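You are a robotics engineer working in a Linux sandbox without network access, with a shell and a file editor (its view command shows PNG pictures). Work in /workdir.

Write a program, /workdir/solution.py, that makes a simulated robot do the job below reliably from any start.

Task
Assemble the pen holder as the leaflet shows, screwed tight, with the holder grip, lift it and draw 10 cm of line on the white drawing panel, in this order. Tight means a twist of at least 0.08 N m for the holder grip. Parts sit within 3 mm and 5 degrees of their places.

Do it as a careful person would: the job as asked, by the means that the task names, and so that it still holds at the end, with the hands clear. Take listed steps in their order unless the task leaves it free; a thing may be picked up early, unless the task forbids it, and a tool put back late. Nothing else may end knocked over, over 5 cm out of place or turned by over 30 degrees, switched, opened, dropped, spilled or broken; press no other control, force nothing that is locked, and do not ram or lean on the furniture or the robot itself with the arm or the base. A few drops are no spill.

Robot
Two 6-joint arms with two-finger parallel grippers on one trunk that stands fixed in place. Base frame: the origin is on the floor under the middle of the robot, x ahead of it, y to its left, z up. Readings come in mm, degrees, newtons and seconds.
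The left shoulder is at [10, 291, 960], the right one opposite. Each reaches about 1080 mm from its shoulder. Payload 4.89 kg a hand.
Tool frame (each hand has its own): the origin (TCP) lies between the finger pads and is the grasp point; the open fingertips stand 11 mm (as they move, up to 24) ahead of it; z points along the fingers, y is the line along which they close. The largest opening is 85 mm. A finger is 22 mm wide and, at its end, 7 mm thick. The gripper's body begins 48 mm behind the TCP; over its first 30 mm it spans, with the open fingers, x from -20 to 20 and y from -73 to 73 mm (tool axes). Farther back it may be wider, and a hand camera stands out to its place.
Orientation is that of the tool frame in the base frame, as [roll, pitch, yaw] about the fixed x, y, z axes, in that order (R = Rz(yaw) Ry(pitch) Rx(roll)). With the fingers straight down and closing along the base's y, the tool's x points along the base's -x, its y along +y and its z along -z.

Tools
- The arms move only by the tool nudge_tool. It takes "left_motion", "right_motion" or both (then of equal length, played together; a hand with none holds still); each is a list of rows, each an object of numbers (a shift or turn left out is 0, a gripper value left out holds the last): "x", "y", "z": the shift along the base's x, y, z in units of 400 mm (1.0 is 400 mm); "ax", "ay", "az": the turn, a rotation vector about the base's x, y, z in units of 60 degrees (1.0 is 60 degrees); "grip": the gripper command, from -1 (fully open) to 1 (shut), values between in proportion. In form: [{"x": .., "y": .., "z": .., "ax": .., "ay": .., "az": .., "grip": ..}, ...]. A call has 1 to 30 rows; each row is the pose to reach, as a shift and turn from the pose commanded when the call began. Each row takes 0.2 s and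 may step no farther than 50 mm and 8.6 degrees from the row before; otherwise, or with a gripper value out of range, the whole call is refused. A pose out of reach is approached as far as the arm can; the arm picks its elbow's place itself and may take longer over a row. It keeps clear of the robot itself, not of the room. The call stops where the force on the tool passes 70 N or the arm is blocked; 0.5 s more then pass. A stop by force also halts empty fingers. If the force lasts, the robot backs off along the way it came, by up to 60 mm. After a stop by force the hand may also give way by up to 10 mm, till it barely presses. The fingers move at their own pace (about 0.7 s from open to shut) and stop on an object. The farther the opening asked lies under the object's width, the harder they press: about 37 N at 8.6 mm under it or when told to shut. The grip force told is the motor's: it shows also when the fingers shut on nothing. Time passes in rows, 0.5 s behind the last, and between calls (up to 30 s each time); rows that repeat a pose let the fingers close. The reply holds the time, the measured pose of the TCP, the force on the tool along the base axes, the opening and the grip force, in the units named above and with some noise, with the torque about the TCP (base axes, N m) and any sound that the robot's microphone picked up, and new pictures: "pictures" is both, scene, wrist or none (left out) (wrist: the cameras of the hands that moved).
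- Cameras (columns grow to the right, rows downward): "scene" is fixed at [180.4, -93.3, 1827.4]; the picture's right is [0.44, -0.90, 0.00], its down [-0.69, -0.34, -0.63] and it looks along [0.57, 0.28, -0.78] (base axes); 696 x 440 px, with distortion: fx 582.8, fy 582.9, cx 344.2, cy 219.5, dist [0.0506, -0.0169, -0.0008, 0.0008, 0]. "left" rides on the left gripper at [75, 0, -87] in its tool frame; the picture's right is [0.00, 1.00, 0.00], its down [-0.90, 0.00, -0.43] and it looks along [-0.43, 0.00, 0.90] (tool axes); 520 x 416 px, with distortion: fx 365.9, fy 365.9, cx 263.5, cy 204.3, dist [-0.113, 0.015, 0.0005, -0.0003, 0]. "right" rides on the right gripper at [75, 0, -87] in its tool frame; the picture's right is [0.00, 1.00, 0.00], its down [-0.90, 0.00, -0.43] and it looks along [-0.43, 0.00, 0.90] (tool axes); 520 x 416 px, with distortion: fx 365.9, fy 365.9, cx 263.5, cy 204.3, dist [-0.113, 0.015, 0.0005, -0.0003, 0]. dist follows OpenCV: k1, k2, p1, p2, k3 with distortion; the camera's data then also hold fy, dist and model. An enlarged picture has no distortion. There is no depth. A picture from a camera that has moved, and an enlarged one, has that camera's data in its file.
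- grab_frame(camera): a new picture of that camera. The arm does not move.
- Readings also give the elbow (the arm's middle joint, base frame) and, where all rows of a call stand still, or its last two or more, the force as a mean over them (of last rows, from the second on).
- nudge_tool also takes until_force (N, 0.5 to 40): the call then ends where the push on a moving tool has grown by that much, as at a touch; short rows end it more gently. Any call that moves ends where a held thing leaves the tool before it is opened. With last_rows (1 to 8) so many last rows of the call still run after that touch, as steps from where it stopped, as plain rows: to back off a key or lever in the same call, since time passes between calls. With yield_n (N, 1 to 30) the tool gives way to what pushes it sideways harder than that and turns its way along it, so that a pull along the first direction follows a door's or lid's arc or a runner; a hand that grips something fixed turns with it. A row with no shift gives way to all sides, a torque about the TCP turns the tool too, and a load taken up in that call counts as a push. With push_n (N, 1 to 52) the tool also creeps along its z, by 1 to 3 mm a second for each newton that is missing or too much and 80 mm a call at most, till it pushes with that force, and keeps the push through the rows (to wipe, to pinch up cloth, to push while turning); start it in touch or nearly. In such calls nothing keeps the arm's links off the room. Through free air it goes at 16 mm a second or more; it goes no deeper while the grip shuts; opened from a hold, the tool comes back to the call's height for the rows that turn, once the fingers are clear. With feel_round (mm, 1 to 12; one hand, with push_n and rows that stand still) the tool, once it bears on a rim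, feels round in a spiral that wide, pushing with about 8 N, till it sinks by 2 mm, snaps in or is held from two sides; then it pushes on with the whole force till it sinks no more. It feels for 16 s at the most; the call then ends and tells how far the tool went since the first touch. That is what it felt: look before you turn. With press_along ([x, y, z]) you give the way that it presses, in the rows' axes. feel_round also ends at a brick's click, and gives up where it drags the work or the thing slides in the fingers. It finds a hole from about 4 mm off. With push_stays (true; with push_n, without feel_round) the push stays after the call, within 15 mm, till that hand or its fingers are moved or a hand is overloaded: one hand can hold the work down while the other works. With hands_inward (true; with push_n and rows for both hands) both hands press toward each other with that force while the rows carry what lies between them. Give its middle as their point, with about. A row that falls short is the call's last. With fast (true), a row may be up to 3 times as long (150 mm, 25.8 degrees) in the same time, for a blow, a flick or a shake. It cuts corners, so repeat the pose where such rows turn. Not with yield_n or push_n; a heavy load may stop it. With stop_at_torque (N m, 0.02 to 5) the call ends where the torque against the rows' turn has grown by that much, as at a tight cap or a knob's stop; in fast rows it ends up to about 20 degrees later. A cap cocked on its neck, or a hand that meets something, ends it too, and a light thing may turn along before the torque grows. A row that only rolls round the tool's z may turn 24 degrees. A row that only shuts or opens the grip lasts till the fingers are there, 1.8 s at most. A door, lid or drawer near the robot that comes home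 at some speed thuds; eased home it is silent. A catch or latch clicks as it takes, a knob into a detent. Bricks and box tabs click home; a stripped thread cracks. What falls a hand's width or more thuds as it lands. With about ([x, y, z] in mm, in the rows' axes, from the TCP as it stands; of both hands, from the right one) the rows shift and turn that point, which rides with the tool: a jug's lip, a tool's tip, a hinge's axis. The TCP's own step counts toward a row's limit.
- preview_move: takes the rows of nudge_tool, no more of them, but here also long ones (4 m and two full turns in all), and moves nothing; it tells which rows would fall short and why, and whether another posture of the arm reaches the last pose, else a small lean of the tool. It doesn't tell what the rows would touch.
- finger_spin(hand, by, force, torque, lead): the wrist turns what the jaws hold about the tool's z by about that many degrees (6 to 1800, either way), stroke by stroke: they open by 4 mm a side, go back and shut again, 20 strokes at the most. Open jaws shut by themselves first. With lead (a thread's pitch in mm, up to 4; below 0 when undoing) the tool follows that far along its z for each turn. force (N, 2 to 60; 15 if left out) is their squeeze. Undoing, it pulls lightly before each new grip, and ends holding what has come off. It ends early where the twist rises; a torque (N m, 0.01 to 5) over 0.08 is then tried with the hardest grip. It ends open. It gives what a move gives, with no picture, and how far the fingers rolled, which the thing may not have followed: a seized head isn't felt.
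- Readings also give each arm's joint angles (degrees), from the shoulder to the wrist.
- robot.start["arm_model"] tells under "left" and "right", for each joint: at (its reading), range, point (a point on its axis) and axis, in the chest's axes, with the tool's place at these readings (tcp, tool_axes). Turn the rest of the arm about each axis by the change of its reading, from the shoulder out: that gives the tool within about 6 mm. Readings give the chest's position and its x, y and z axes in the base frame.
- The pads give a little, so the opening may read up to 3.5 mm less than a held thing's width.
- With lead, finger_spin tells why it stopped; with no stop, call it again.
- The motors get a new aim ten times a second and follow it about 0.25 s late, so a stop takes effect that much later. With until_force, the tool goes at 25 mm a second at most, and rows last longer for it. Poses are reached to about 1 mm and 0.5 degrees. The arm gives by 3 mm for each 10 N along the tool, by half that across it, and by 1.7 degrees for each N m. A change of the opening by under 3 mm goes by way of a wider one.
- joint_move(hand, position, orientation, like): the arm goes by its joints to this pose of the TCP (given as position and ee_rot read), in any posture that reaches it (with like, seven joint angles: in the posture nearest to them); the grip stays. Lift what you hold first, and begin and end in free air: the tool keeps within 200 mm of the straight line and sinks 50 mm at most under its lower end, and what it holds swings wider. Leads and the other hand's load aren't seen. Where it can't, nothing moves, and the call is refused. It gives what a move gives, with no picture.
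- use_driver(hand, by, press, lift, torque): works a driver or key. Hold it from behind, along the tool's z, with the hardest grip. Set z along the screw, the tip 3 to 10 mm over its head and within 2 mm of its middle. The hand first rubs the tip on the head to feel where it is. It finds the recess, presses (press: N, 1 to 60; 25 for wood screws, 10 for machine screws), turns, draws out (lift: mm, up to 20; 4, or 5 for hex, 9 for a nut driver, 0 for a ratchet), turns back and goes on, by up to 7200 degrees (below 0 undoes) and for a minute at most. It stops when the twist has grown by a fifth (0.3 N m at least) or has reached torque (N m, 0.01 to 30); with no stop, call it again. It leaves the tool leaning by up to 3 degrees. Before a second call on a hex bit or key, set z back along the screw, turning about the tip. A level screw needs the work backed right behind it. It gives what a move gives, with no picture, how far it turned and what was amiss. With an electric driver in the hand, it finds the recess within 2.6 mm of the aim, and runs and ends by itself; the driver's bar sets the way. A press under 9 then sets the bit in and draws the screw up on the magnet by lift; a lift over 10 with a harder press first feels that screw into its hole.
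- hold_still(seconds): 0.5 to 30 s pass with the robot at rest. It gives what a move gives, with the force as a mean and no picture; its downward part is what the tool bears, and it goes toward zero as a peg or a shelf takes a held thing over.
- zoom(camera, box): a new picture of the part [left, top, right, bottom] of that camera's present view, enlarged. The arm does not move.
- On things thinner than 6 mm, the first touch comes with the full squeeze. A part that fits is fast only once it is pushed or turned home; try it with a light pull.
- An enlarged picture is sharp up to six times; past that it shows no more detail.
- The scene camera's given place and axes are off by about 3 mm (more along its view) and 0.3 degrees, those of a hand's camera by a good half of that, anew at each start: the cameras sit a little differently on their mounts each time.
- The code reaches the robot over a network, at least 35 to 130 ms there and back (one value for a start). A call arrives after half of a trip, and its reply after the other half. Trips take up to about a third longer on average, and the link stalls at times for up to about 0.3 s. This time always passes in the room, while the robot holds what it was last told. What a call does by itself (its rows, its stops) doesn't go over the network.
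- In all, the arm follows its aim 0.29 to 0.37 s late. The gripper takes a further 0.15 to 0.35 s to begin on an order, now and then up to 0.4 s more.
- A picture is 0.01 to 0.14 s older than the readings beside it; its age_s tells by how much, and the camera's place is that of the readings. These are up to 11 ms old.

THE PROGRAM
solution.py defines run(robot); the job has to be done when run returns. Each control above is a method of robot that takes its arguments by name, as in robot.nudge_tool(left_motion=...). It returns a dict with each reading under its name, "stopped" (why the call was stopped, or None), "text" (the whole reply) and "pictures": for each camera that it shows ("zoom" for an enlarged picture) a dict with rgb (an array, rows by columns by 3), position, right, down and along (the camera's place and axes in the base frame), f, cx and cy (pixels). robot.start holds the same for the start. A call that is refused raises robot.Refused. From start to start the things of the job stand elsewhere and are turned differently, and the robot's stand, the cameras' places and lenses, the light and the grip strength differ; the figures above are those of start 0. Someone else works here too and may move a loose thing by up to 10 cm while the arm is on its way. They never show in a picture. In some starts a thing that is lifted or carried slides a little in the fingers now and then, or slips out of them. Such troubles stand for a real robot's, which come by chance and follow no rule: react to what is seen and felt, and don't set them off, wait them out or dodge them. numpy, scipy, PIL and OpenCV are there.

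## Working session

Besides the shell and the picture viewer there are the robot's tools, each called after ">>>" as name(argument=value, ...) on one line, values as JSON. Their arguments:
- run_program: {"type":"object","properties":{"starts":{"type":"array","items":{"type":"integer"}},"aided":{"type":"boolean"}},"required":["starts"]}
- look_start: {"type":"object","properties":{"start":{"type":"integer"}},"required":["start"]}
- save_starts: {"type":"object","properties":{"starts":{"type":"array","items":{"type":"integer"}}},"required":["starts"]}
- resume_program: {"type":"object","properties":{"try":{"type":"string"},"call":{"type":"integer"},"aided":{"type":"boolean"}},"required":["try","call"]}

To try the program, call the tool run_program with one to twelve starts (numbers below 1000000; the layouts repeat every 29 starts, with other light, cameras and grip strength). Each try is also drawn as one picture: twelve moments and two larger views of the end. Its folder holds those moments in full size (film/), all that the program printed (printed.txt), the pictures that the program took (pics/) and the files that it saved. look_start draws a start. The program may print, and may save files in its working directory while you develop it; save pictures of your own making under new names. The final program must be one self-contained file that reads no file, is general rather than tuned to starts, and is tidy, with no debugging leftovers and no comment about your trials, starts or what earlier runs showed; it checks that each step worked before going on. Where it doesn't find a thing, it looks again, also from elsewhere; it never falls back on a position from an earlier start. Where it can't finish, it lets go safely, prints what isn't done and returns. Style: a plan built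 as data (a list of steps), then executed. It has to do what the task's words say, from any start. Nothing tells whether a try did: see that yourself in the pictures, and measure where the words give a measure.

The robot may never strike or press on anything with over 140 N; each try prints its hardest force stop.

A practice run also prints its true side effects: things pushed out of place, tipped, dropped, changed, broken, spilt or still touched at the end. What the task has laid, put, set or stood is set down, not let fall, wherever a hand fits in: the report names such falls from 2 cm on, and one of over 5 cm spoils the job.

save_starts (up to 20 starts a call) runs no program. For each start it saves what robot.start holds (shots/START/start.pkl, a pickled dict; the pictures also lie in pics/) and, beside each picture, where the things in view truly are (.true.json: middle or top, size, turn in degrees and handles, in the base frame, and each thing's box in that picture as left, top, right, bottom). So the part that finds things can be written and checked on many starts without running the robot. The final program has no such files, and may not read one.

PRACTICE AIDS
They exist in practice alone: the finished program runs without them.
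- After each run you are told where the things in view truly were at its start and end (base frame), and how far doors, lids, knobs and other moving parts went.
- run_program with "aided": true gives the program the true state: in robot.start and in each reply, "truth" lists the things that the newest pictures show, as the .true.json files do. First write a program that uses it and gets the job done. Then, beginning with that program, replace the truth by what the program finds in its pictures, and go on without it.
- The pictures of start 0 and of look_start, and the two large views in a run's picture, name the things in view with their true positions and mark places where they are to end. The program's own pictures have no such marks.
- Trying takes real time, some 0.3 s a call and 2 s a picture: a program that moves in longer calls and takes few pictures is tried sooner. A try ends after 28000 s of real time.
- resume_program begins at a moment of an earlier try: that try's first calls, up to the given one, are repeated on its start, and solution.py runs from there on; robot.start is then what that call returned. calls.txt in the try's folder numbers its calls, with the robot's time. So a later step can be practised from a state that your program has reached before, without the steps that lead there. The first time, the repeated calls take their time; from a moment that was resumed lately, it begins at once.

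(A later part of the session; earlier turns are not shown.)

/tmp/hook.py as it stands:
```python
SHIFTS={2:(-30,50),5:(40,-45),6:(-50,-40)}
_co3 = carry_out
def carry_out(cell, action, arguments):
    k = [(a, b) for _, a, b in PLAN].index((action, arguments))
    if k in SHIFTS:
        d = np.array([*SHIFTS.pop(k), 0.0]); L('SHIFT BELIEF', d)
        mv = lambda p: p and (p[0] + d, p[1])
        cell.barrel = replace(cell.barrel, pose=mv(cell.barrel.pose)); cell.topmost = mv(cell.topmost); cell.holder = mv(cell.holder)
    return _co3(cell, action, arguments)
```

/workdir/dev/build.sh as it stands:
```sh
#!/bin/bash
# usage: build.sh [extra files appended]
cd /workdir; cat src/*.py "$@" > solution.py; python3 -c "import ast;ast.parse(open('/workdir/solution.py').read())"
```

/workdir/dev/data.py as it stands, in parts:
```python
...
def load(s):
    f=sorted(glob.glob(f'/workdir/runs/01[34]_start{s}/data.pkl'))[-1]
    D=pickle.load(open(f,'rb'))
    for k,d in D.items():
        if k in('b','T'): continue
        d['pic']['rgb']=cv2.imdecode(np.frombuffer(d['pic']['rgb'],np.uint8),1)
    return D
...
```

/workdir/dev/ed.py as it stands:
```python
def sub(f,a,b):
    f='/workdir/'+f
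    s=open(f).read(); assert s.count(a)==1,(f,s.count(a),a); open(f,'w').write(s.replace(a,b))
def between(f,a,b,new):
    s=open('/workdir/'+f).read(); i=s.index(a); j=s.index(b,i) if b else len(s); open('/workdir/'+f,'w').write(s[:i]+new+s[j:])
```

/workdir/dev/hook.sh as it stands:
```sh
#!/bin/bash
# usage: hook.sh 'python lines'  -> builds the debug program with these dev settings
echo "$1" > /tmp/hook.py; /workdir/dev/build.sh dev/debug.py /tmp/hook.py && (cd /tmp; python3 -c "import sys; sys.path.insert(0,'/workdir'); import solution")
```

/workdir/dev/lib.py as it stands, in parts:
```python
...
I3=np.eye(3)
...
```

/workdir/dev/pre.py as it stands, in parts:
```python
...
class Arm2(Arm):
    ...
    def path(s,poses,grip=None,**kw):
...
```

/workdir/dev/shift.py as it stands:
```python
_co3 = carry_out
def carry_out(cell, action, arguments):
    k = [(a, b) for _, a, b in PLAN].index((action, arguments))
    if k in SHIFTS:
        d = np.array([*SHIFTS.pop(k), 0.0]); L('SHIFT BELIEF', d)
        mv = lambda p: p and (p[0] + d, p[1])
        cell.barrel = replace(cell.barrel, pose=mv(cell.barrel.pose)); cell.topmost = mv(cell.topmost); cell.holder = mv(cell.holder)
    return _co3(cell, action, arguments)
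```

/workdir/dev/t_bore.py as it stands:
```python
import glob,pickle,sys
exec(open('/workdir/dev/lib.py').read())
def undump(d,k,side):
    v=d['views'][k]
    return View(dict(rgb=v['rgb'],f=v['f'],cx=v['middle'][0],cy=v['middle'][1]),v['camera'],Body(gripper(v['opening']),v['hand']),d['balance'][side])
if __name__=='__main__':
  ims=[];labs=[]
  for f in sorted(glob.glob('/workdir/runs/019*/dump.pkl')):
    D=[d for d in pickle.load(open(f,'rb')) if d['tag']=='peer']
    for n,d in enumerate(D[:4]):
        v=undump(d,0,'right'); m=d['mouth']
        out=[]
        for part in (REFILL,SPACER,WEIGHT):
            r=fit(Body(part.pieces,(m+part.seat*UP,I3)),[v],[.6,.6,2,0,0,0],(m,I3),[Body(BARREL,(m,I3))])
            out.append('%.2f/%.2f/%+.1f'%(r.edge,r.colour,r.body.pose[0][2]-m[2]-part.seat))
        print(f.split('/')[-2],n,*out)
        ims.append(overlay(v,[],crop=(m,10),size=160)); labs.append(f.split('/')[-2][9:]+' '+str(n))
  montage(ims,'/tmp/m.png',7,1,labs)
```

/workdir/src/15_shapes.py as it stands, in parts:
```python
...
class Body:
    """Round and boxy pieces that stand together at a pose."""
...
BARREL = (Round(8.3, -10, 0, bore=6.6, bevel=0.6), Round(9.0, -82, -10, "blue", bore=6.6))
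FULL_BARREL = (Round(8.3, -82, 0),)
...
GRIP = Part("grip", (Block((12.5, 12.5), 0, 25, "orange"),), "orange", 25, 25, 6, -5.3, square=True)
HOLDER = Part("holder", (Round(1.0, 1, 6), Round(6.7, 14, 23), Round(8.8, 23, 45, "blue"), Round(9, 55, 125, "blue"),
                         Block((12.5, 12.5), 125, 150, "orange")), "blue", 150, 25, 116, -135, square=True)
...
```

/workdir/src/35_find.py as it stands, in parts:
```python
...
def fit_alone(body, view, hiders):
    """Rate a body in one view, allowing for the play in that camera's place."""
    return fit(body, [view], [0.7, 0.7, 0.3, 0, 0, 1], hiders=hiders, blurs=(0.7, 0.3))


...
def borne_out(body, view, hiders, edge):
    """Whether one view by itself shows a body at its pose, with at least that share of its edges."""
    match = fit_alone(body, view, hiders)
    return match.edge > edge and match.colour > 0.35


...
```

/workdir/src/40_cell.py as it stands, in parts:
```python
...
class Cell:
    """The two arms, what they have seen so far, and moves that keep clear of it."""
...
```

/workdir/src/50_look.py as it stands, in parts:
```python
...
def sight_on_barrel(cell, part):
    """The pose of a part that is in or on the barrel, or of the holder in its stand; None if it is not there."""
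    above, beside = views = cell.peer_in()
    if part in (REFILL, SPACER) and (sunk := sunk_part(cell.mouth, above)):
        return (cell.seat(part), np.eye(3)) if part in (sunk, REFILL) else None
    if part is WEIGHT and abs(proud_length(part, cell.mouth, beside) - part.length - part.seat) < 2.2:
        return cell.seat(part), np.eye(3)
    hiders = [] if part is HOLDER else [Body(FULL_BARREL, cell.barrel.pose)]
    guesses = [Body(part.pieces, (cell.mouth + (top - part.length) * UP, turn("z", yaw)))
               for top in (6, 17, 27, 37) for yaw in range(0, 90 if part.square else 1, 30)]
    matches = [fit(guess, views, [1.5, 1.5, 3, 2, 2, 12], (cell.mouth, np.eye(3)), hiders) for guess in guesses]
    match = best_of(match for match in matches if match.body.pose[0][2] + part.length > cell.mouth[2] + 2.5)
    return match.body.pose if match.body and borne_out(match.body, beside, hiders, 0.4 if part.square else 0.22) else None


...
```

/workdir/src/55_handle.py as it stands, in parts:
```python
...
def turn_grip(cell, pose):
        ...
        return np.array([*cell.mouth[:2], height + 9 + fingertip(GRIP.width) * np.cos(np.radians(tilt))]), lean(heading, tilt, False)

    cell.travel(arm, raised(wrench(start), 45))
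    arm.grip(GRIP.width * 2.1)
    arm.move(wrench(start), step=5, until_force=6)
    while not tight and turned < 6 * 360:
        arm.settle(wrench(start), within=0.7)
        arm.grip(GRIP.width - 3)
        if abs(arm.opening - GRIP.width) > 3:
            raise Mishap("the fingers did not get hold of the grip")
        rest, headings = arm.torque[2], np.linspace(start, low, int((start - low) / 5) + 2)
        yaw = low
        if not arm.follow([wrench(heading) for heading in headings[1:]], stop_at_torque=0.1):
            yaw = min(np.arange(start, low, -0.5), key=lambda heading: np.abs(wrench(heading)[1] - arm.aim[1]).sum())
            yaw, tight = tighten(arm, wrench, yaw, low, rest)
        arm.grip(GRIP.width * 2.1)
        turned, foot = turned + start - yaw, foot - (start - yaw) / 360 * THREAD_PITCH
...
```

```bash
cd /workdir; cat dev/t_seat.py; grep -v "settled\|twist\|fit sight_mouth\|stop_at_torque': 0.1}" runs/034_start53/log.txt | cut -c1-200 | sed -n '/SHIFT BELIEF .40/,$p' | head -70
```

```text
exec(open('/workdir/dev/t_bore.py').read().split("if __name__")[0])
pat=sys.argv[1]
_b=borne_out; S=[]
def borne_out(body,view,hiders,edge):
    m=fit_alone(body, view, hiders); S.append('%.2f/%.2f'%(m.edge,m.colour)); return _b(body,view,hiders,edge)
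for f in sorted(glob.glob(f'/workdir/runs/{pat}/dump.pkl')):
    out=[]
    for d in [d for d in pickle.load(open(f,'rb')) if d['tag']=='peer']:
        T={t['name']:t for t in d['truth'] or []}
        on=lambda n: n in T and np.hypot(*(np.array(T[n]['centre'])-d['mouth'])[:2])<5
        if on('holder grip') or 'spacer' in d['waiting'] or 'grip' not in d['waiting']: continue
        vs=[undump(d,0,'right'),undump(d,1,'left')]
        c=Cell.__new__(Cell); c.barrel=Body(BARREL,(d['mouth'],I3)); c.peer_in=lambda:vs
        S.clear(); p=sight_on_barrel(c,WEIGHT)
        out.append(f"[{'IN' if on('brass weight') else 'out'} {p and round(p[0][2]-c.seat(WEIGHT)[2],1)} {' '.join(S)}]")
    print(f.split('/')[-2],*out,flush=True)
301 SHIFT BELIEF [40.0, -45.0, 0.0]
301 SNAP call 154 step 5
308 strokes 28 -77.23 32.77
315   follow left True None short by [-1.61, -0.66, -0.41] F [0.9, 0.0, -0.3] T [-0.02, 0.0, 0.0] w 52.3 {'until_force': 6}
698   fit sight_on_barrel e 0.48 c 0.82 moved [-0.62, 0.69, 0.15] tilt 1.89
698 seated holder (np.float64(-1.9), np.float64(1.9), np.float64(46.1)) true ([840.0, 130.0, 975.0], 0)
698 RAISE the grip does not screw home
709 park both
719   fit sight_on_barrel e 0.58 c 0.95 moved [-0.04, 0.05, 0.01] tilt 1.82
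719 seated grip (np.float64(-6.8), np.float64(1.8), np.float64(46.3)) true ([840.0, 130.0, 1043.0], 0)
726 strokes 28 -77.23 32.77
732   follow left True None short by [-2.21, -0.56, -1.89] F [0.2, -0.8, -0.2] T [-0.01, 0.03, 0.02] w 52.1 {'until_force': 6}
1118   fit sight_on_barrel e 0.34 c 0.96 moved [-0.18, 0.17, -0.03] tilt 1.35
1118 seated holder None true ([840.0, 130.0, 975.0], 0)
1118 RAISE the grip does not screw home
1129 park both
1138   fit sight_on_barrel e 0.58 c 0.95 moved [-0.05, 0.02, -0.0] tilt 1.9
1138 seated grip (np.float64(-6.1), np.float64(1.9), np.float64(44.8)) true ([840.0, 130.0, 1043.0], 0)
1146 strokes 28 -77.23 32.77
1152   follow left True None short by [-2.41, -0.66, -0.79] F [-0.3, 0.1, 1.4] T [0.0, 0.03, -0.02] w 52.3 {'until_force': 6}
1544   fit sight_on_barrel e 0.33 c 0.96 moved [-0.2, 0.52, 0.02] tilt 2.34
1544 seated holder None true ([840.0, 130.0, 975.0], 0)
1544 RAISE the grip does not screw home
1556 park both
1565   fit sight_on_barrel e 0.58 c 0.95 moved [-0.04, 0.02, -0.0] tilt 1.97
1565 seated grip (np.float64(-6.0), np.float64(2.0), np.float64(44.4)) true ([840.0, 130.0, 1043.0], 0)
1572 strokes 28 -77.23 32.77
1579   follow left True None short by [-3.51, -0.36, 0.71] F [0.0, 0.4, 0.0] T [0.01, 0.01, 0.02] w 52.4 {'until_force': 6}
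1979   fit sight_on_barrel e 0.39 c 0.95 moved [-0.27, 0.48, -0.01] tilt 2.08
1979 seated holder None true ([840.0, 130.0, 975.0], 0)
1979 RAISE the grip does not screw home
1991 park both
2000   fit sight_on_barrel e 0.58 c 0.96 moved [-0.02, 0.03, 0.0] tilt 2.11
2000 seated grip (np.float64(-7.0), np.float64(2.1), np.float64(44.8)) true ([840.0, 130.0, 1043.0], 0)
2008 strokes 28 -77.23 32.77
2014   follow left True None short by [-4.21, 0.84, 0.71] F [0.7, 0.5, 0.0] T [-0.01, -0.03, 0.03] w 52.4 {'until_force': 6}
2406   fit sight_on_barrel e 0.49 c 0.98 moved [-0.08, 0.0, 0.01] tilt 6.55
2406 seated holder (np.float64(-2.1), np.float64(6.5), np.float64(67.5)) true ([840.0, 130.0, 975.0], 0)
2406 RAISE the grip does not screw home
2417 park both
2427   fit sight_on_barrel e 0.55 c 0.98 moved [-0.03, 0.05, 0.01] tilt 6.73
2427 seated grip (np.float64(-8.0), np.float64(6.7), np.float64(70.7)) true ([840.0, 130.0, 1043.0], 0)
2427 grasp grip right cost 1000.0
2432 grasp grip right cost 1000.0
2437 grasp grip right cost 1000.0
2437 grasp grip left cost 21.78 at [870.43, 89.19, 1050.37] z [0.47, -0.16, -0.87] tilt 36.19 False heading None margin 100.04 open 35.01
2442   fit pick_up e 0.1 c 0.0 moved [-4.21, 0.86, 0.0] tilt 6.73
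2442 RAISE the grip is no longer where it was seen
2447 park both
2456   fit sight_on_barrel e 0.58 c 0.95 moved [0.01, 0.0, -0.01] tilt 2.25
2456 seated grip (np.float64(-6.3), np.float64(2.2), np.float64(46.6)) true ([840.0, 130.0, 1043.0], 0)
2463 strokes 28 -77.23 32.77
2469   follow left True None short by [-4.61, 1.44, 1.21] F [-0.5, 0.0, -0.3] T [0.01, 0.03, -0.01] w 52.4 {'until_force': 6}
2875   fit sight_on_barrel e 0.49 c 0.98 moved [-0.02, -0.08, 0.01] tilt 6.29
2875 seated holder (np.float64(-2.0), np.float64(6.3), np.float64(68.9)) true ([840.0, 130.0, 975.0], 0)
2875 RAISE the grip does not screw home
2887 park both
2896   fit sight_on_barrel e 0.56 c 0.98 moved [0.01, 0.16, 0.01] tilt 6.02
2896 seated grip (np.float64(-7.0), np.float64(6.0), np.float64(69.4)) true ([840.0, 130.0, 1043.0], 0)
2896 grasp grip right cost 1000.0
2901 grasp grip right cost 1000.0
2907 grasp grip right cost 1000.0
2907 grasp grip left cost 21.48 at [871.43, 87.62, 1051.43] z [0.47, -0.18, -0.87] tilt 35.44 False heading None margin 98.36 open 34.97
2912   fit pick_up e 0.11 c 0.0 moved [-4.03, 0.56, 0.0] tilt 6.02
2912 RAISE the grip is no longer where it was seen
2916   follow left False None short by [-8.2, 3.3, 4.8] F [-0.6, 0.0, 0.2] T [-0.05, -0.01, 0.01] w 85.3 {}
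2916 RAISE the left arm did not get through: it fell short
2918 park both
2927   fit sight_on_barrel e 0.55 c 0.98 moved [-0.0, 0.0, 0.01] tilt 7.38
2927 seated grip (np.float64(-8.6), np.float64(7.4), np.float64(68.5)) true ([840.0, 130.0, 1043.0], 0)
```

```bash
cd /workdir && dev/build.sh && head -20 dev/t_bore.py && cat > dev/t_top.py <<'E'
exec(open('/workdir/dev/t_bore.py').read().split("if __name__")[0])
pat=sys.argv[1]
for f in sorted(glob.glob(f'/workdir/runs/{pat}/dump.pkl')):
    out=[]
    for d in [d for d in pickle.load(open(f,'rb')) if d['tag']=='peer'][:int(sys.argv[2])]:
        T={t['name']:t for t in d['truth'] or []}
        if 'weight' in d['waiting'] or 'holder grip' not in T or T['holder grip']['centre'][2]<1000: continue
        on=np.hypot(*(np.array(T['holder grip']['centre'])-d['mouth'])[:2])<5
        vs=[undump(d,0,'right'),undump(d,1,'left')]
        c=Cell.__new__(Cell); c.barrel=Body(BARREL,(d['mouth'],I3)); c.peer_in=lambda:vs
        part=GRIP if T['holder grip']['centre'][2]==1043 else HOLDER
        p=sight_on_barrel(c,part)
        if p is None: out.append(f'[{on} None]'); continue
        hid=[] if part is HOLDER else [Body(FULL_BARREL,c.barrel.pose)]
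        ms=[fit_alone(Body(part.pieces,p),v,hid) for v in vs]
        out.append(f"[{'ON' if on else 'off'} {part.name[0]} "+' '.join('%.2f/%.2f'%(m.edge,m.colour) for m in ms)+']')
    print(f.split('/')[-2],*out,flush=True)
E
(timeout 550 python3 dev/t_top.py '02[46]_*' 30 > /tmp/a.txt &  timeout 550 python3 dev/t_top.py '034_*' 12 > /tmp/b.txt; timeout 400 python3 dev/t_top.py '028_*' 30 >> /tmp/b.txt; wait); cat /tmp/a.txt /tmp/b.txt
```

```text
import glob,pickle,sys
exec(open('/workdir/dev/lib.py').read())
def undump(d,k,side):
    v=d['views'][k]
    return View(dict(rgb=v['rgb'],f=v['f'],cx=v['middle'][0],cy=v['middle'][1]),v['camera'],Body(gripper(v['opening']),v['hand']),d['balance'][side])
if __name__=='__main__':
  ims=[];labs=[]
  for f in sorted(glob.glob('/workdir/runs/019*/dump.pkl')):
    D=[d for d in pickle.load(open(f,'rb')) if d['tag']=='peer']
    for n,d in enumerate(D[:4]):
        v=undump(d,0,'right'); m=d['mouth']
        out=[]
        for part in (REFILL,SPACER,WEIGHT):
            r=fit(Body(part.pieces,(m+part.seat*UP,I3)),[v],[.6,.6,2,0,0,0],(m,I3),[Body(BARREL,(m,I3))])
            out.append('%.2f/%.2f/%+.1f'%(r.edge,r.colour,r.body.pose[0][2]-m[2]-part.seat))
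        print(f.split('/')[-2],n,*out)
        ims.append(overlay(v,[],crop=(m,10),size=160)); labs.append(f.split('/')[-2][9:]+' '+str(n))
  montage(ims,'/tmp/m.png',7,1,labs)
024_start69 [ON g 0.82/0.95 0.71/0.95] [ON h 0.85/0.97 0.84/0.96] [ON h 0.84/0.97 0.78/0.96] [ON h 0.85/0.97 0.77/0.96] [ON h 0.84/0.97 0.81/0.97] [ON h 0.83/0.97 0.78/0.96]
024_start70 [ON g 0.82/0.95 0.83/0.95] [ON h 0.83/0.97 0.83/0.96] [ON h 0.84/0.97 0.85/0.96]
024_start71 [ON g 0.81/0.95 0.84/0.95] [ON h 0.84/0.97 0.77/0.97] [ON h 0.83/0.97 0.82/0.97]
024_start72 [ON g 0.80/0.95 0.83/0.95] [ON h 0.84/0.97 0.85/0.95] [ON h 0.84/0.97 0.85/0.96]
024_start75 [ON g 0.81/0.95 0.85/0.95] [ON h 0.82/0.97 0.84/0.96] [ON h 0.84/0.97 0.83/0.96]
024_start76 [ON g 0.79/0.95 0.80/0.95] [ON h 0.83/0.97 0.79/0.95] [ON h 0.84/0.97 0.79/0.95]
024_start78 [ON g 0.82/0.95 0.82/0.94] [ON h 0.84/0.97 0.83/0.95] [ON h 0.84/0.97 0.85/0.96]
024_start80 [ON g 0.82/0.95 0.85/0.95] [ON h 0.84/0.97 0.85/0.97] [ON h 0.85/0.97 0.85/0.96]
024_start81 [ON g 0.81/0.96 0.81/0.95] [ON h 0.84/0.97 0.81/0.95] [ON h 0.83/0.97 0.84/0.96]
026_start65 [ON g 0.80/0.95 0.84/0.95] [ON h 0.82/0.97 0.84/0.97] [ON h 0.82/0.97 0.84/0.97]
026_start69 [ON g 0.81/0.95 0.82/0.95] [ON h 0.84/0.97 0.81/0.96] [ON h 0.84/0.97 0.81/0.96]
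026_start73 [ON g 0.82/0.95 0.83/0.95] [ON h 0.85/0.97 0.86/0.96] [ON h 0.84/0.97 0.86/0.97]
026_start77 [ON g 0.82/0.95 0.78/0.95] [ON h 0.84/0.97 0.84/0.96] [ON h 0.82/0.97 0.78/0.95]
026_start79 [ON g 0.81/0.95 0.78/0.95] [ON h 0.84/0.97 0.80/0.96] [ON h 0.82/0.97 0.77/0.95]
026_start82 [ON g 0.82/0.95 0.83/0.95] [ON h 0.84/0.97 0.84/0.95] [ON h 0.85/0.97 0.85/0.96]
026_start83 [ON g 0.81/0.95 0.83/0.95] [ON h 0.84/0.97 0.85/0.96] [ON h 0.84/0.97 0.86/0.96]
026_start84 [ON g 0.80/0.94 0.84/0.95] [ON h 0.79/0.97 0.83/0.97] [ON h 0.83/0.97 0.81/0.97]
026_start86 [ON g 0.80/0.95 0.80/0.95] [ON h 0.83/0.97 0.85/0.95] [ON h 0.83/0.97 0.82/0.95]
034_start52 [ON g 0.82/0.95 0.83/0.95] [off g 0.02/0.00 0.57/0.96] [off g 0.03/0.00 0.57/0.96] [off g 0.09/0.00 0.56/0.97] [off g 0.02/0.00 0.57/0.96] [off g 0.03/0.00 0.57/0.96]
034_start53 [ON g 0.82/0.95 0.77/0.96] [off g 0.05/0.00 0.57/0.95] [off g 0.05/0.00 0.58/0.95] [off g 0.00/0.00 0.55/0.98] [off g 0.04/0.00 0.58/0.95] [off g 0.03/0.00 0.58/0.95] [off g 0.03/0.00 0.58/0.95] [off g 0.05/0.00 0.58/0.95]
028_start44 [ON g 0.79/0.95 0.83/0.95] [ON h 0.81/0.96 0.80/0.94] [ON h 0.90/0.96 0.70/0.96] [ON h 0.90/0.97 0.67/0.96] [ON h 0.81/0.97 0.83/0.95]
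028_start45 [ON g 0.82/0.96 0.83/0.95] [ON h 0.85/0.97 0.81/0.96] [ON h 0.90/0.97 0.81/0.96] [ON h 0.91/0.97 0.70/0.96] [ON h 0.85/0.97 0.82/0.96]
028_start46 [ON g 0.81/0.95 0.82/0.95] [ON h 0.82/0.97 0.80/0.94] [ON h 0.83/0.97 0.77/0.96] [ON h 0.83/0.97 0.79/0.96]
028_start47 [ON g 0.81/0.95 0.82/0.95] [ON h 0.82/0.97 0.83/0.96] [ON h 0.83/0.97 0.80/0.95] [ON h 0.83/0.97 0.83/0.96]
028_start48 [ON g 0.83/0.95 0.77/0.95] [ON h 0.85/0.97 0.85/0.96] [ON h 0.83/0.96 0.77/0.96] [ON h 0.83/0.96 0.76/0.96] [ON h 0.85/0.97 0.82/0.96]
028_start49 [ON g 0.81/0.95 0.81/0.94] [ON h 0.83/0.97 0.81/0.95] [ON h 0.85/0.97 0.79/0.93] [ON h 0.85/0.97 0.82/0.96]
028_start50
028_start51 [ON g 0.81/0.95 0.84/0.95] [ON h 0.85/0.97 0.86/0.95] [ON h 0.90/0.97 0.72/0.97] [ON h 0.90/0.97 0.71/0.97] [ON h 0.84/0.97 0.86/0.96]
```

```bash
cd /workdir && sed -n '140,172p' runs/028_start45/log.txt | cut -c1-200; grep -h "^[0-9]* \(barrel\|board\) " runs/02[468]*/log.txt | awk '$1<30' | python3 -c "
import sys,numpy as np
B={'barrel':[], 'board':[]}
for l in sys.stdin:
    w=l.split(); B[w[1]].append(float(w[-2])+.5*float(w[-1]))
for k,v in B.items(): print(k,np.sort(v).round(2))"
```

```text
384   follow right False stopped in row 5 (right hand): the force on the tool changed by as much as was asked; the commanded pose now lies on the row's line, as far along as the tool got short by [0.0
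386   fit sight_mouth e 0.25 c 0.44 moved [-3.41, -6.48, 1.03] tilt 0.0
386 mouth False [840.12, 129.83, 1035.28]
395 barrel [841.21, 124.11, 1040.14] 0.23 0.65
400 barrel [838.85, 120.79, 1037.14] 0.28 0.59
407 barrel [838.75, 123.46, 1038.89] 0.24 0.64
407 RAISE the barrel and the parts board are not to be seen
418   follow right False stopped in row 7 (right hand): the force on the tool changed by as much as was asked; the commanded pose now lies on the row's line, as far along as the tool got short by [0.5
423 set down {'refill': [840.0, 130.0, 1035.0], 'spacer': [840.0, 130.0, 1035.0], 'weight': [840.0, 130.0, 1035.0], 'grip': [625.0, 90.0, 901.0]}
428 park both
437   fit sight_on_barrel e 0.2 c 0.0 moved [0.05, 0.15, -0.05] tilt 3.51
437 seated grip None true ([629.0, 83.0, 892.0], 0)
446 find_part grip [([628.0, 83.0, 892.0], 0, 0.73, 0.85), ([628.0, 83.0, 892.0], 0, 0.73, 0.85), ([628.0, 83.0, 892.0], 0, 0.73, 0.85), ([628.0, 83.0, 892.0], 0, 0.73, 0.85)]
446   fit confirm e 0.87 c 0.93 moved [0.02, -0.13, -0.05] tilt 0.0
450   fit oblique e 0.87 c 0.93 moved [-0.13, -0.03, -0.04] tilt 0.0
450   fit oblique e 0.85 c 0.94 moved [0.3, 0.01, -0.25] tilt 0.0
450 located grip [628.54, 83.06, 892.1] axis [0.0, 0.0, 1.0] true ([629.0, 83.0, 892.0], 0)
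450 grasp grip right cost 6.31 at [634.69, 72.38, 910.92] z [-0.29, 0.5, -0.82] tilt 35.0 True heading 45.18 margin 61.93 open 34.0
455   fit pick_up e 0.82 c 0.95 moved [0.21, 0.29, 0.0] tilt 0.0
460   settled [0.14, -0.66, 0.58]
462   follow right True None short by [-0.36, 0.73, -2.28] F [0.3, -0.4, 0.5] T [-0.01, 0.01, 0.01] w 33.6 {'until_force': 6}
464   grip 0 25.3
472   fit sight_mouth e 0.28 c 0.45 moved [-3.36, -8.18, 1.57] tilt 0.0
472 mouth False [840.12, 129.83, 1035.28]
481 barrel [843.07, 126.04, 1037.34] 0.28 0.62
486 barrel [837.66, 121.17, 1042.76] 0.24 0.68
492 barrel [838.82, 123.42, 1040.3] 0.24 0.62
492 RAISE the barrel and the parts board are not to be seen
504   follow right True None short by [-1.2, -0.65, -1.23] F [0.8, 0.5, 0.4] T [0.01, 0.03, -0.02] w 24.8 {'until_force': 4}
509 set down {'refill': [840.0, 130.0, 1035.0], 'spacer': [840.0, 130.0, 1035.0], 'weight': [840.0, 130.0, 1035.0], 'grip': [626.0, 90.0, 892.0]}
515 park both
523   fit sight_on_barrel e 0.29 c 0.0 moved [-0.35, 0.45, 0.1] tilt 2.36
523 seated grip None true ([626.0, 90.0, 892.0], 0)
barrel [0.78 0.8  0.81 0.82 0.84 0.84 0.84 0.85 0.86 0.86 0.87 0.87 0.88 0.9
 0.9  0.9  0.9  0.9  0.91 0.91 0.91 0.93 0.93 0.98 0.98 1.02]
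board [0.86 0.89 0.9  0.9  0.92 0.92 0.93 0.93 0.93 0.94 0.95 0.96 0.97 0.97
 0.98 0.98 0.98 0.99 1.   1.   1.   1.01 1.04 1.05 1.06 1.06 1.08 1.09
 1.12 1.16 1.19 1.21 1.21 1.23]
```

```bash
cd /workdir && cat > /tmp/e3.py <<'E'
import sys; sys.path.insert(0,'/workdir/dev')
from ed import *
sub('src/55_handle.py', "if abs(arm.opening - GRIP.width) > 3:", "if not -2 < arm.opening - GRIP.width < 3:")
sub('src/50_look.py', '''    return match.body.pose if match.body and borne_out(match.body, beside, hiders, 0.4 if part.square else 0.22) else None
''', '''    witnesses, edge = (views, 0.4) if part.square else ([beside], 0.22)
    return match.body.pose if match.body and all(borne_out(match.body, view, hiders, edge) for view in witnesses) else None
''')
E
python3 /tmp/e3.py; grep -h "stop_at_torque" runs/02[1-8]*/log.txt | grep -o " w [0-9.]*" | sort | uniq -c | head -8; grep SNAP runs/026_start65/log.txt
dev/hook.sh "SHIFTS={5:(40,-45)}; RESUME=('026_start65',$(grep 'SNAP.*step 5' runs/026_start65/log.txt | awk '{print $4}'))
$(cat dev/shift.py)"; head -1 /tmp/hook.py
```

```text
      2  w 24.4
      7  w 24.5
     27  w 24.6
     39  w 24.7
     57  w 24.8
     52  w 24.9
     47  w 25.0
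     41  w 25.1
25 SNAP call 10 step 1
93 SNAP call 39 step 2
160 SNAP call 71 step 3
216 SNAP call 102 step 4
268 SNAP call 130 step 5
418 SNAP call 183 step 6
483 SNAP call 217 step 7
492 SNAP call 221 step 8
SHIFTS={5:(40,-45)}; RESUME=('026_start65',130)
```

>>> resume_program(try="026_start65", call=130, aided=true)

```text
start 65: the program ran to its end; ended at 696 s after 184 calls; force stops 0; side effects: none; picture: runs/035_start65/film.png
truly, at the start (base frame, mm): felt refill middle [801.0, -58.0, 955.0], turned -103.0 degrees; spacer middle [786.0, -121.0, 910.0], turned -103.0 degrees; brass weight middle [738.0, -44.0, 914.0], turned -103.0 degrees; holder grip middle [724.0, -106.0, 914.0], turned -103.0 degrees; white drawing panel middle [748.0, 318.0, 884.0], turned -90.0 degrees; ruler middle [622.0, -328.0, 882.0], turned -88.0 degrees; pen cap middle [680.0, -223.0, 893.0], turned -70.0 degrees; circle stencil middle [692.0, -355.0, 881.0], turned -78.0 degrees; holder barrel middle [690.0, 80.0, 975.0], turned -90.0 degrees
truly, at the end (base frame, mm): felt refill middle [690.0, 80.0, 951.0], turned -101.0 degrees; brass weight middle [690.0, 80.0, 1029.0], turned -102.0 degrees; holder grip middle [690.0, 80.0, 1039.0], turned -42.0 degrees; white drawing panel middle [748.0, 318.0, 884.0], turned -90.0 degrees; ruler middle [622.0, -328.0, 882.0], turned -88.0 degrees
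truly, parts that move: wavy front clamp lever turns from 0 (shut) to 90 (open) degrees: -0 at the start, -0 to -0 on the way, -0 at the end; wand switch slides from 0 (shut) to 8 (open) mm: 0 at the start, 0 to 0 on the way, 0 at the end; wavy rear clamp lever turns from 0 (shut) to 90 (open) degrees: -0 at the start, -0 to -0 on the way, -0 at the end; spiral front clamp lever turns from 0 (shut) to 90 (open) degrees: -0 at the start, -0 to -0 on the way, -0 at the end; spiral rear clamp lever turns from 0 (shut) to 90 (open) degrees: -0 at the start, -0 to -0 on the way, -0 at the end
Mishap: the fingers did not get hold of the grip.
Mishap: the grip is not to be seen.
The line measures 125 mm.
All done.
```

```bash
cd /workdir; ls runs | tail -4; grep -v "settled\|twist\|fit sight_mouth\|stop_at_torque': 0.1}\|find_part" runs/035_start65/log.txt | cut -c1-170 | head -60
```

```text
033_start0
034_start52
034_start53
035_start65
268 SHIFT BELIEF [40.0, -45.0, 0.0]
268 SNAP call 130 step 5
275 strokes 0 -169.86 110.14
283   follow left True None short by [0.57, 0.19, -0.27] F [0.5, 0.2, -0.2] T [0.02, -0.02, -0.02] w 52.4 {'until_force': 6}
286 RAISE the fingers did not get hold of the grip
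297 park both
306   fit oblique e 0.09 c 0.0 moved [1.33, 0.5, 0.03] tilt 6.47
306 seated grip None true ([690.0, 80.0, 1043.0], 0)
332 board [763.02, -81.97, 901.52] 0.73 0.99
389 board [763.03, -82.3, 901.52] 0.62 0.97
435 barrel [689.28, 79.82, 1034.91] 0.29 0.77
435 board [761.73, -83.81, 900.91] 0.58 0.92
435 panel [754.2, 325.47, 883.91] 0.66 0.88
435 RAISE the grip is not to be seen
452 park both
461   fit oblique e 0.8 c 0.95 moved [-0.0, 0.01, -0.32] tilt 0.37
461   fit oblique e 0.84 c 0.95 moved [0.63, -0.55, -0.08] tilt 0.37
461 seated grip (np.float64(0.4), np.float64(0.4), np.float64(48.2)) true ([690.0, 80.0, 1043.0], 0)
469 strokes 0 -168.4 111.6
477   follow left True None short by [0.78, 0.12, -0.47] F [-0.6, 0.0, 0.1] T [-0.03, 0.01, 0.0] w 53.4 {'until_force': 6}
596 tighten from 58.6 to 45.1 True rest -0.02 T [0.12, 0.06, 0.2]
612   fit oblique e 0.82 c 0.97 moved [-0.01, 0.01, -0.51] tilt 0.12
612   fit oblique e 0.84 c 0.96 moved [0.25, -0.27, -0.02] tilt 0.12
612 seated holder (np.float64(0.7), np.float64(0.1), np.float64(-43.6)) true ([690.0, 80.0, 975.0], 0)
612 SNAP call 274 step 6
617   fit sight_panel e 0.86 c 0.86 moved [-4.1, -0.31, 0.0] tilt 0.0
617 lane [[689.76, 237.89, 884.52], [690.24, 362.89, 884.52]]
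623 grasp holder left cost 1.62 at [689.37, 80.71, 1040.42] z [0.0, 0.0, -1.0] tilt 0.0 False heading -6.13 margin 59.49 open 34.0
626   fit pick_up e 0.62 c 0.88 moved [-0.17, -0.04, 0.0] tilt 0.12
638   follow left True None short by [-0.35, 0.22, -0.2] F [0.6, -0.7, 0.0] T [0.01, -0.02, 0.04] w 33.8 {'until_force': 6}
639   grip 0 24.6
644   hold fits [0.65, 0.65]
644 hold holder foot [688.79, 237.06, 907.36] centre [689.4, 237.31, 982.36] tilt 0.51 true ([688.0, 237.0, 984.0], 0)
649   follow left False stopped in row 18 (left hand): the force on the tool changed by as much as was asked; the commanded pose now lies on the row's line, as far along 
661   hold fits [0.55, 0.55]
661 hold holder foot [688.63, 79.71, 973.98] centre [688.2, 80.0, 1048.98] tilt 0.39 true ([688.0, 80.0, 1049.0], 1)
668   follow left True None short by [-0.26, -0.12, -0.76] F [2.5, 0.1, 0.9] T [-0.03, -0.2, 0.03] w 24.6 {'until_force': 7}
675 SNAP call 308 step 7
685   fit oblique e 0.84 c 0.97 moved [-0.01, -0.01, -0.87] tilt 0.16
685   fit oblique e 0.84 c 0.96 moved [0.19, -0.19, -0.03] tilt 0.16
685 seated holder (np.float64(0.8), np.float64(0.2), np.float64(48.1)) true ([690.0, 80.0, 975.0], 0)
685 SNAP call 312 step 8
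696 park both
```

```bash
cd /workdir && dev/build.sh && python3 - <<'E'
import ast,re,collections
s=open('solution.py').read(); t=ast.parse(s)
names=collections.Counter(re.findall(r'[A-Za-z_]\w*',s))
defs=[]
for n in ast.walk(t):
    if isinstance(n,(ast.FunctionDef,ast.ClassDef)): defs.append(n.name)
for n in t.body:
    if isinstance(n,ast.Assign):
        for x in n.targets: defs+= [y.id for y in ast.walk(x) if isinstance(y,ast.Name)]
print('unused',[d for d in defs if names[d]<2])
L=s.splitlines(); print(len(L), collections.Counter(min(len(l)//10*10,150) for l in L if len(l)>=110))
for i,l in enumerate(L):
    if len(l)>120: print(i+1,len(l))
E
python3 -m pyflakes solution.py 2>&1 | head -3; python3 -m black --version 2>&1 | head -1
```

```text
unused ['force', 'ORIGIN']
1576 Counter({110: 59, 120: 40, 130: 13, 140: 2})
33 122
149 125
158 121
165 123
204 127
291 121
328 123
443 125
451 121
454 122
494 134
519 140
536 124
556 122
559 135
562 147
638 125
644 133
656 127
669 134
689 133
692 130
704 124
718 130
737 123
740 133
839 125
874 124
896 125
918 129
955 121
964 128
968 121
975 127
994 126
1020 130
1024 131
1046 124
1047 129
1060 128
1096 121
1124 123
1182 130
1294 131
1306 125
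1320 122
1357 123
1370 121
1388 133
1407 122
1413 121
1420 123
python3.13: No module named pyflakes
python3.13: No module named black
```

```bash
cd /workdir && awk 'length>120 {print FILENAME":"FNR": "$0}' src/*.py
```

```text
src/10_head.py:33: # Looking: shifts of the hands from their homes, pairs of angles to see a spot from, and half the width searched round it.
src/15_shapes.py:27:         return np.stack(np.broadcast_arrays(self.at[0] + radius * np.cos(angle), self.at[1] + radius * np.sin(angle), z), -1)
src/15_shapes.py:36:                 + [self.on(self.radius, np.radians(bearing(toward)) + sign * flank, np.linspace(self.low, self.high, 11))
src/15_shapes.py:43:         radial = np.stack([np.cos(angle), np.sin(angle), 0 * angle], -1) * 2 * np.pi * self.radius * (self.high - self.low)
src/15_shapes.py:82:         normals = [np.tile(np.eye(3)[axis] * sign * self.reach.prod() / self.reach[axis] / 4, (16, 1)) for axis, sign in faces]
src/15_shapes.py:169:                          Round(6, 84, 90, "white"), Round(6, 90, 100, "purple", bevel=0.7)), "purple", 100, 12, 82, -135)
src/20_arm.py:28:         bend = np.arccos(np.clip((u * u + v * v - self.upper ** 2 - self.fore ** 2) / (2 * self.upper * self.fore), -1, 1))
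src/20_arm.py:143:             middle = slope * (1 + self.lens["dist"][0] * slope @ slope) * self.lens["f"] + [self.lens["cx"], self.lens["cy"]]
src/20_arm.py:151:         """Learn the camera's true seat from the open fingers in its picture, and its colour cast from the grey table."""
src/20_arm.py:154:         pads = fit(Body(OPEN_PADS, view.hand.pose), [view], [2, 2, 3, 0.1, 0.1, 0.1], (view.camera[0], view.hand.pose[1]))
src/30_vision.py:33:             self.maps[name] = band(self.hsv[..., 0], *hue) * band(self.hsv[..., 1], *saturation) * band(self.hsv[..., 2], 30, 999, 20)
src/30_vision.py:58:         far = self.camera[0] - unit(sight) * np.minimum(np.arange(50, 130, 5.0)[:, None], np.linalg.norm(sight, axis=-1, keepdims=True) - 1)
src/30_vision.py:75:             points, steps = np.vstack([(l[1:] + l[:-1]) / 2 for l in lines]), np.vstack([np.diff(l, axis=0) for l in lines])
src/30_vision.py:95:         """For each pose, the share of its edges that are found and the share of its surface that has the right colour."""
src/30_vision.py:98:             found = view.sample("edge", positions[:, None] + points @ rotations.swapaxes(-1, -2), blur * view.scale(self.body.pose[0]))
src/30_vision.py:101:             colour += view.sample(name, positions[:, None] + points @ rotations.swapaxes(-1, -2), blur * view.scale(self.body.pose[0]) / 2) @ areas
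src/35_find.py:12:     bodies = search(pieces, 0 * UP, pieces[0].colour, [turn("z", yaw) for yaw in yaws], around(near, reach, 5.0), views, 5.0)
src/35_find.py:18:     return best_of(fit(Body(BOARD, compose(slab.body.pose, (0 * UP, turn("z", yaw)))), views, [1.5, 1.5, 0, 0, 0, 1], blurs=(1, 0.5))
src/35_find.py:30:     return fit(Body(part.pieces, pose), views, [2 * wide, 2 * wide, wide / 2, 0, 0, 7], (placed(pose, part.middle), np.eye(3)),
src/35_find.py:43:     tipped = fit(flat, views, [1.5, 1.5, 3, 9, 9, 3], (placed(flat.pose, part.middle), np.eye(3)), hiders, (1.5, 1.0, 0.7, 0.35)).body
src/35_find.py:63:         bodies = search(part.pieces, part.middle, part.colour, attitudes, floor + height * UP, views, max(1.0, part.length / 30), 40)
src/35_find.py:66:         distinct = [body for k, body in enumerate(bodies) if all(np.linalg.norm(middles[k] - other) > 5 for other in middles[:k])]
src/35_find.py:78:     """The grip's pose with z through its screw head, if the view shows that or the threaded hole opposite it; else None."""
src/35_find.py:92:     """What lies topmost down in the shade of the barrel, seen from above: the refill is an even disc, the spacer a light ring."""
src/35_find.py:111:         strip = grid(across + np.arange(-10, 10.1, 0.5), along + np.arange(-12, LINE_LENGTH + 12) - LINE_LENGTH / 2, [0.0])
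src/35_find.py:114:         lanes.append((np.sum(shade < 0.8 * np.median(shade)) + ends[0, 0] / 10 + abs(along + 30) / 10, ends[np.argsort(ends[:, 1])]))
src/40_cell.py:88:     """A planned grasp. Its heading is that for the part's use; it has none if it only serves to lay the part down better."""
src/40_cell.py:123:         self.board, self.panel = (body and replace(body, pose=raised(body.pose, rise)) for body in (self.board, self.panel))
src/40_cell.py:145:         """Points of the table round a place, close enough to find a part on, lifted onto the flat things that cover them."""
src/40_cell.py:167:         return min(slack - 15, 4 * (travel.min() - 2), 3 * (55 - abs(joints[5] - 90)), self.gap(arm, pose), self.leeway(corners))
src/40_cell.py:204:                     raise Mishap(f"the {arm.side} arm did not get through: {arm.readings['stopped'] or 'it fell short'}")
src/40_cell.py:213:         for arm in sorted(self.berths, key=lambda arm: -min(self.gap(arm, pose) for pose in self.route(arm, self.berths[arm]))):
src/40_cell.py:217:         """Take a picture of a point from above, so many degrees to one side of the arm's way there and back along it."""
src/40_cell.py:224:             options.append((more + abs(arm.roll(pose) - arm.roll(arm.aim)) / 15 + shortfall(self.margin(arm, pose), 15), pose))
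src/40_cell.py:243:         """Bring a hand to a pose by the barrel and the other one's camera to watch it, also if that has to make way first."""
src/40_cell.py:269:         """What speaks against the best way to set a held part down on the free front of the table, and the hand's pose for it."""
src/40_cell.py:273:         handy = unit(UP + 0.6 * unit(((self.left if part in (HOLDER, FALLEN) else self.right).kinematics.base - spot) * [1, 1, 0]))
src/40_cell.py:295:         options = [(drawback + shortfall(min(self.margin(arm, raised(pick, up)) for up in (0, HOVER, 150)), 15), pick, hold)
src/40_cell.py:296:                    for drawback, pick, hold in (working_grasps if goals else passing_grasps)(part, pose) if pick[1][2, 2] < -0.5]
src/40_cell.py:309:                 cost += shortfall(4 * self.room(hull + np.array([0, 8, 16, 30, 45, 60, 90, 120])[:, None, None] * UP, part), 16)
src/50_look.py:33:     cell.move_barrel(replace(known, pose=(known.pose[0] + shift, known.pose[1])) if np.linalg.norm(shift) > 6 else known)
src/50_look.py:61:     return match.body.pose if match.body and all(borne_out(match.body, view, hiders, edge) for view in witnesses) else None
src/50_look.py:119:         views = [cell.look_at(arm, spot, SEARCH_REACH + part.length / 4, side) for side in SIDES[(attempt + number) % len(SIDES)]]
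src/55_handle.py:62:             grasp = min(grasp, *(cell.plan_grasp(hand, part, pose) for hand in (arm, cell.other(arm))), key=lambda plan: plan.cost)
src/55_handle.py:74:     """Hold the part upright beside the mouth, and measure both in the same two pictures. Gives the heading to go on with."""
src/55_handle.py:88:         if not sight_mouth(cell, views, [*cell.mounted(), arm.hand, Body(part.pieces, compose(arm.pose, arm.hold.pose))]):
src/55_handle.py:125:     """The least tilt at which an arm can turn the grip by over a quarter, with the lowest and highest heading for that."""
src/55_handle.py:138:     """Turn on in small steps till the twist stands at the tight mark. Gives the heading reached, and whether it does."""
src/55_handle.py:156:         return np.array([*cell.mouth[:2], height + 9 + fingertip(GRIP.width) * np.cos(np.radians(tilt))]), lean(heading, tilt, False)
src/55_handle.py:175:             arm.follow([wrench(heading, False) for heading in np.linspace(yaw, start, int(abs(start - yaw) / 8) + 2)[1:]])
src/55_handle.py:181:     """Put the held holder into its stand. Held by its grip, it goes in with its square collar turned as it sat there."""
src/55_handle.py:188:         return arm.hold.hand_for(seat + height * UP, cell.best_heading(arm, arm.hold, [seat, seat + 70 * UP], headings)[1])
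```

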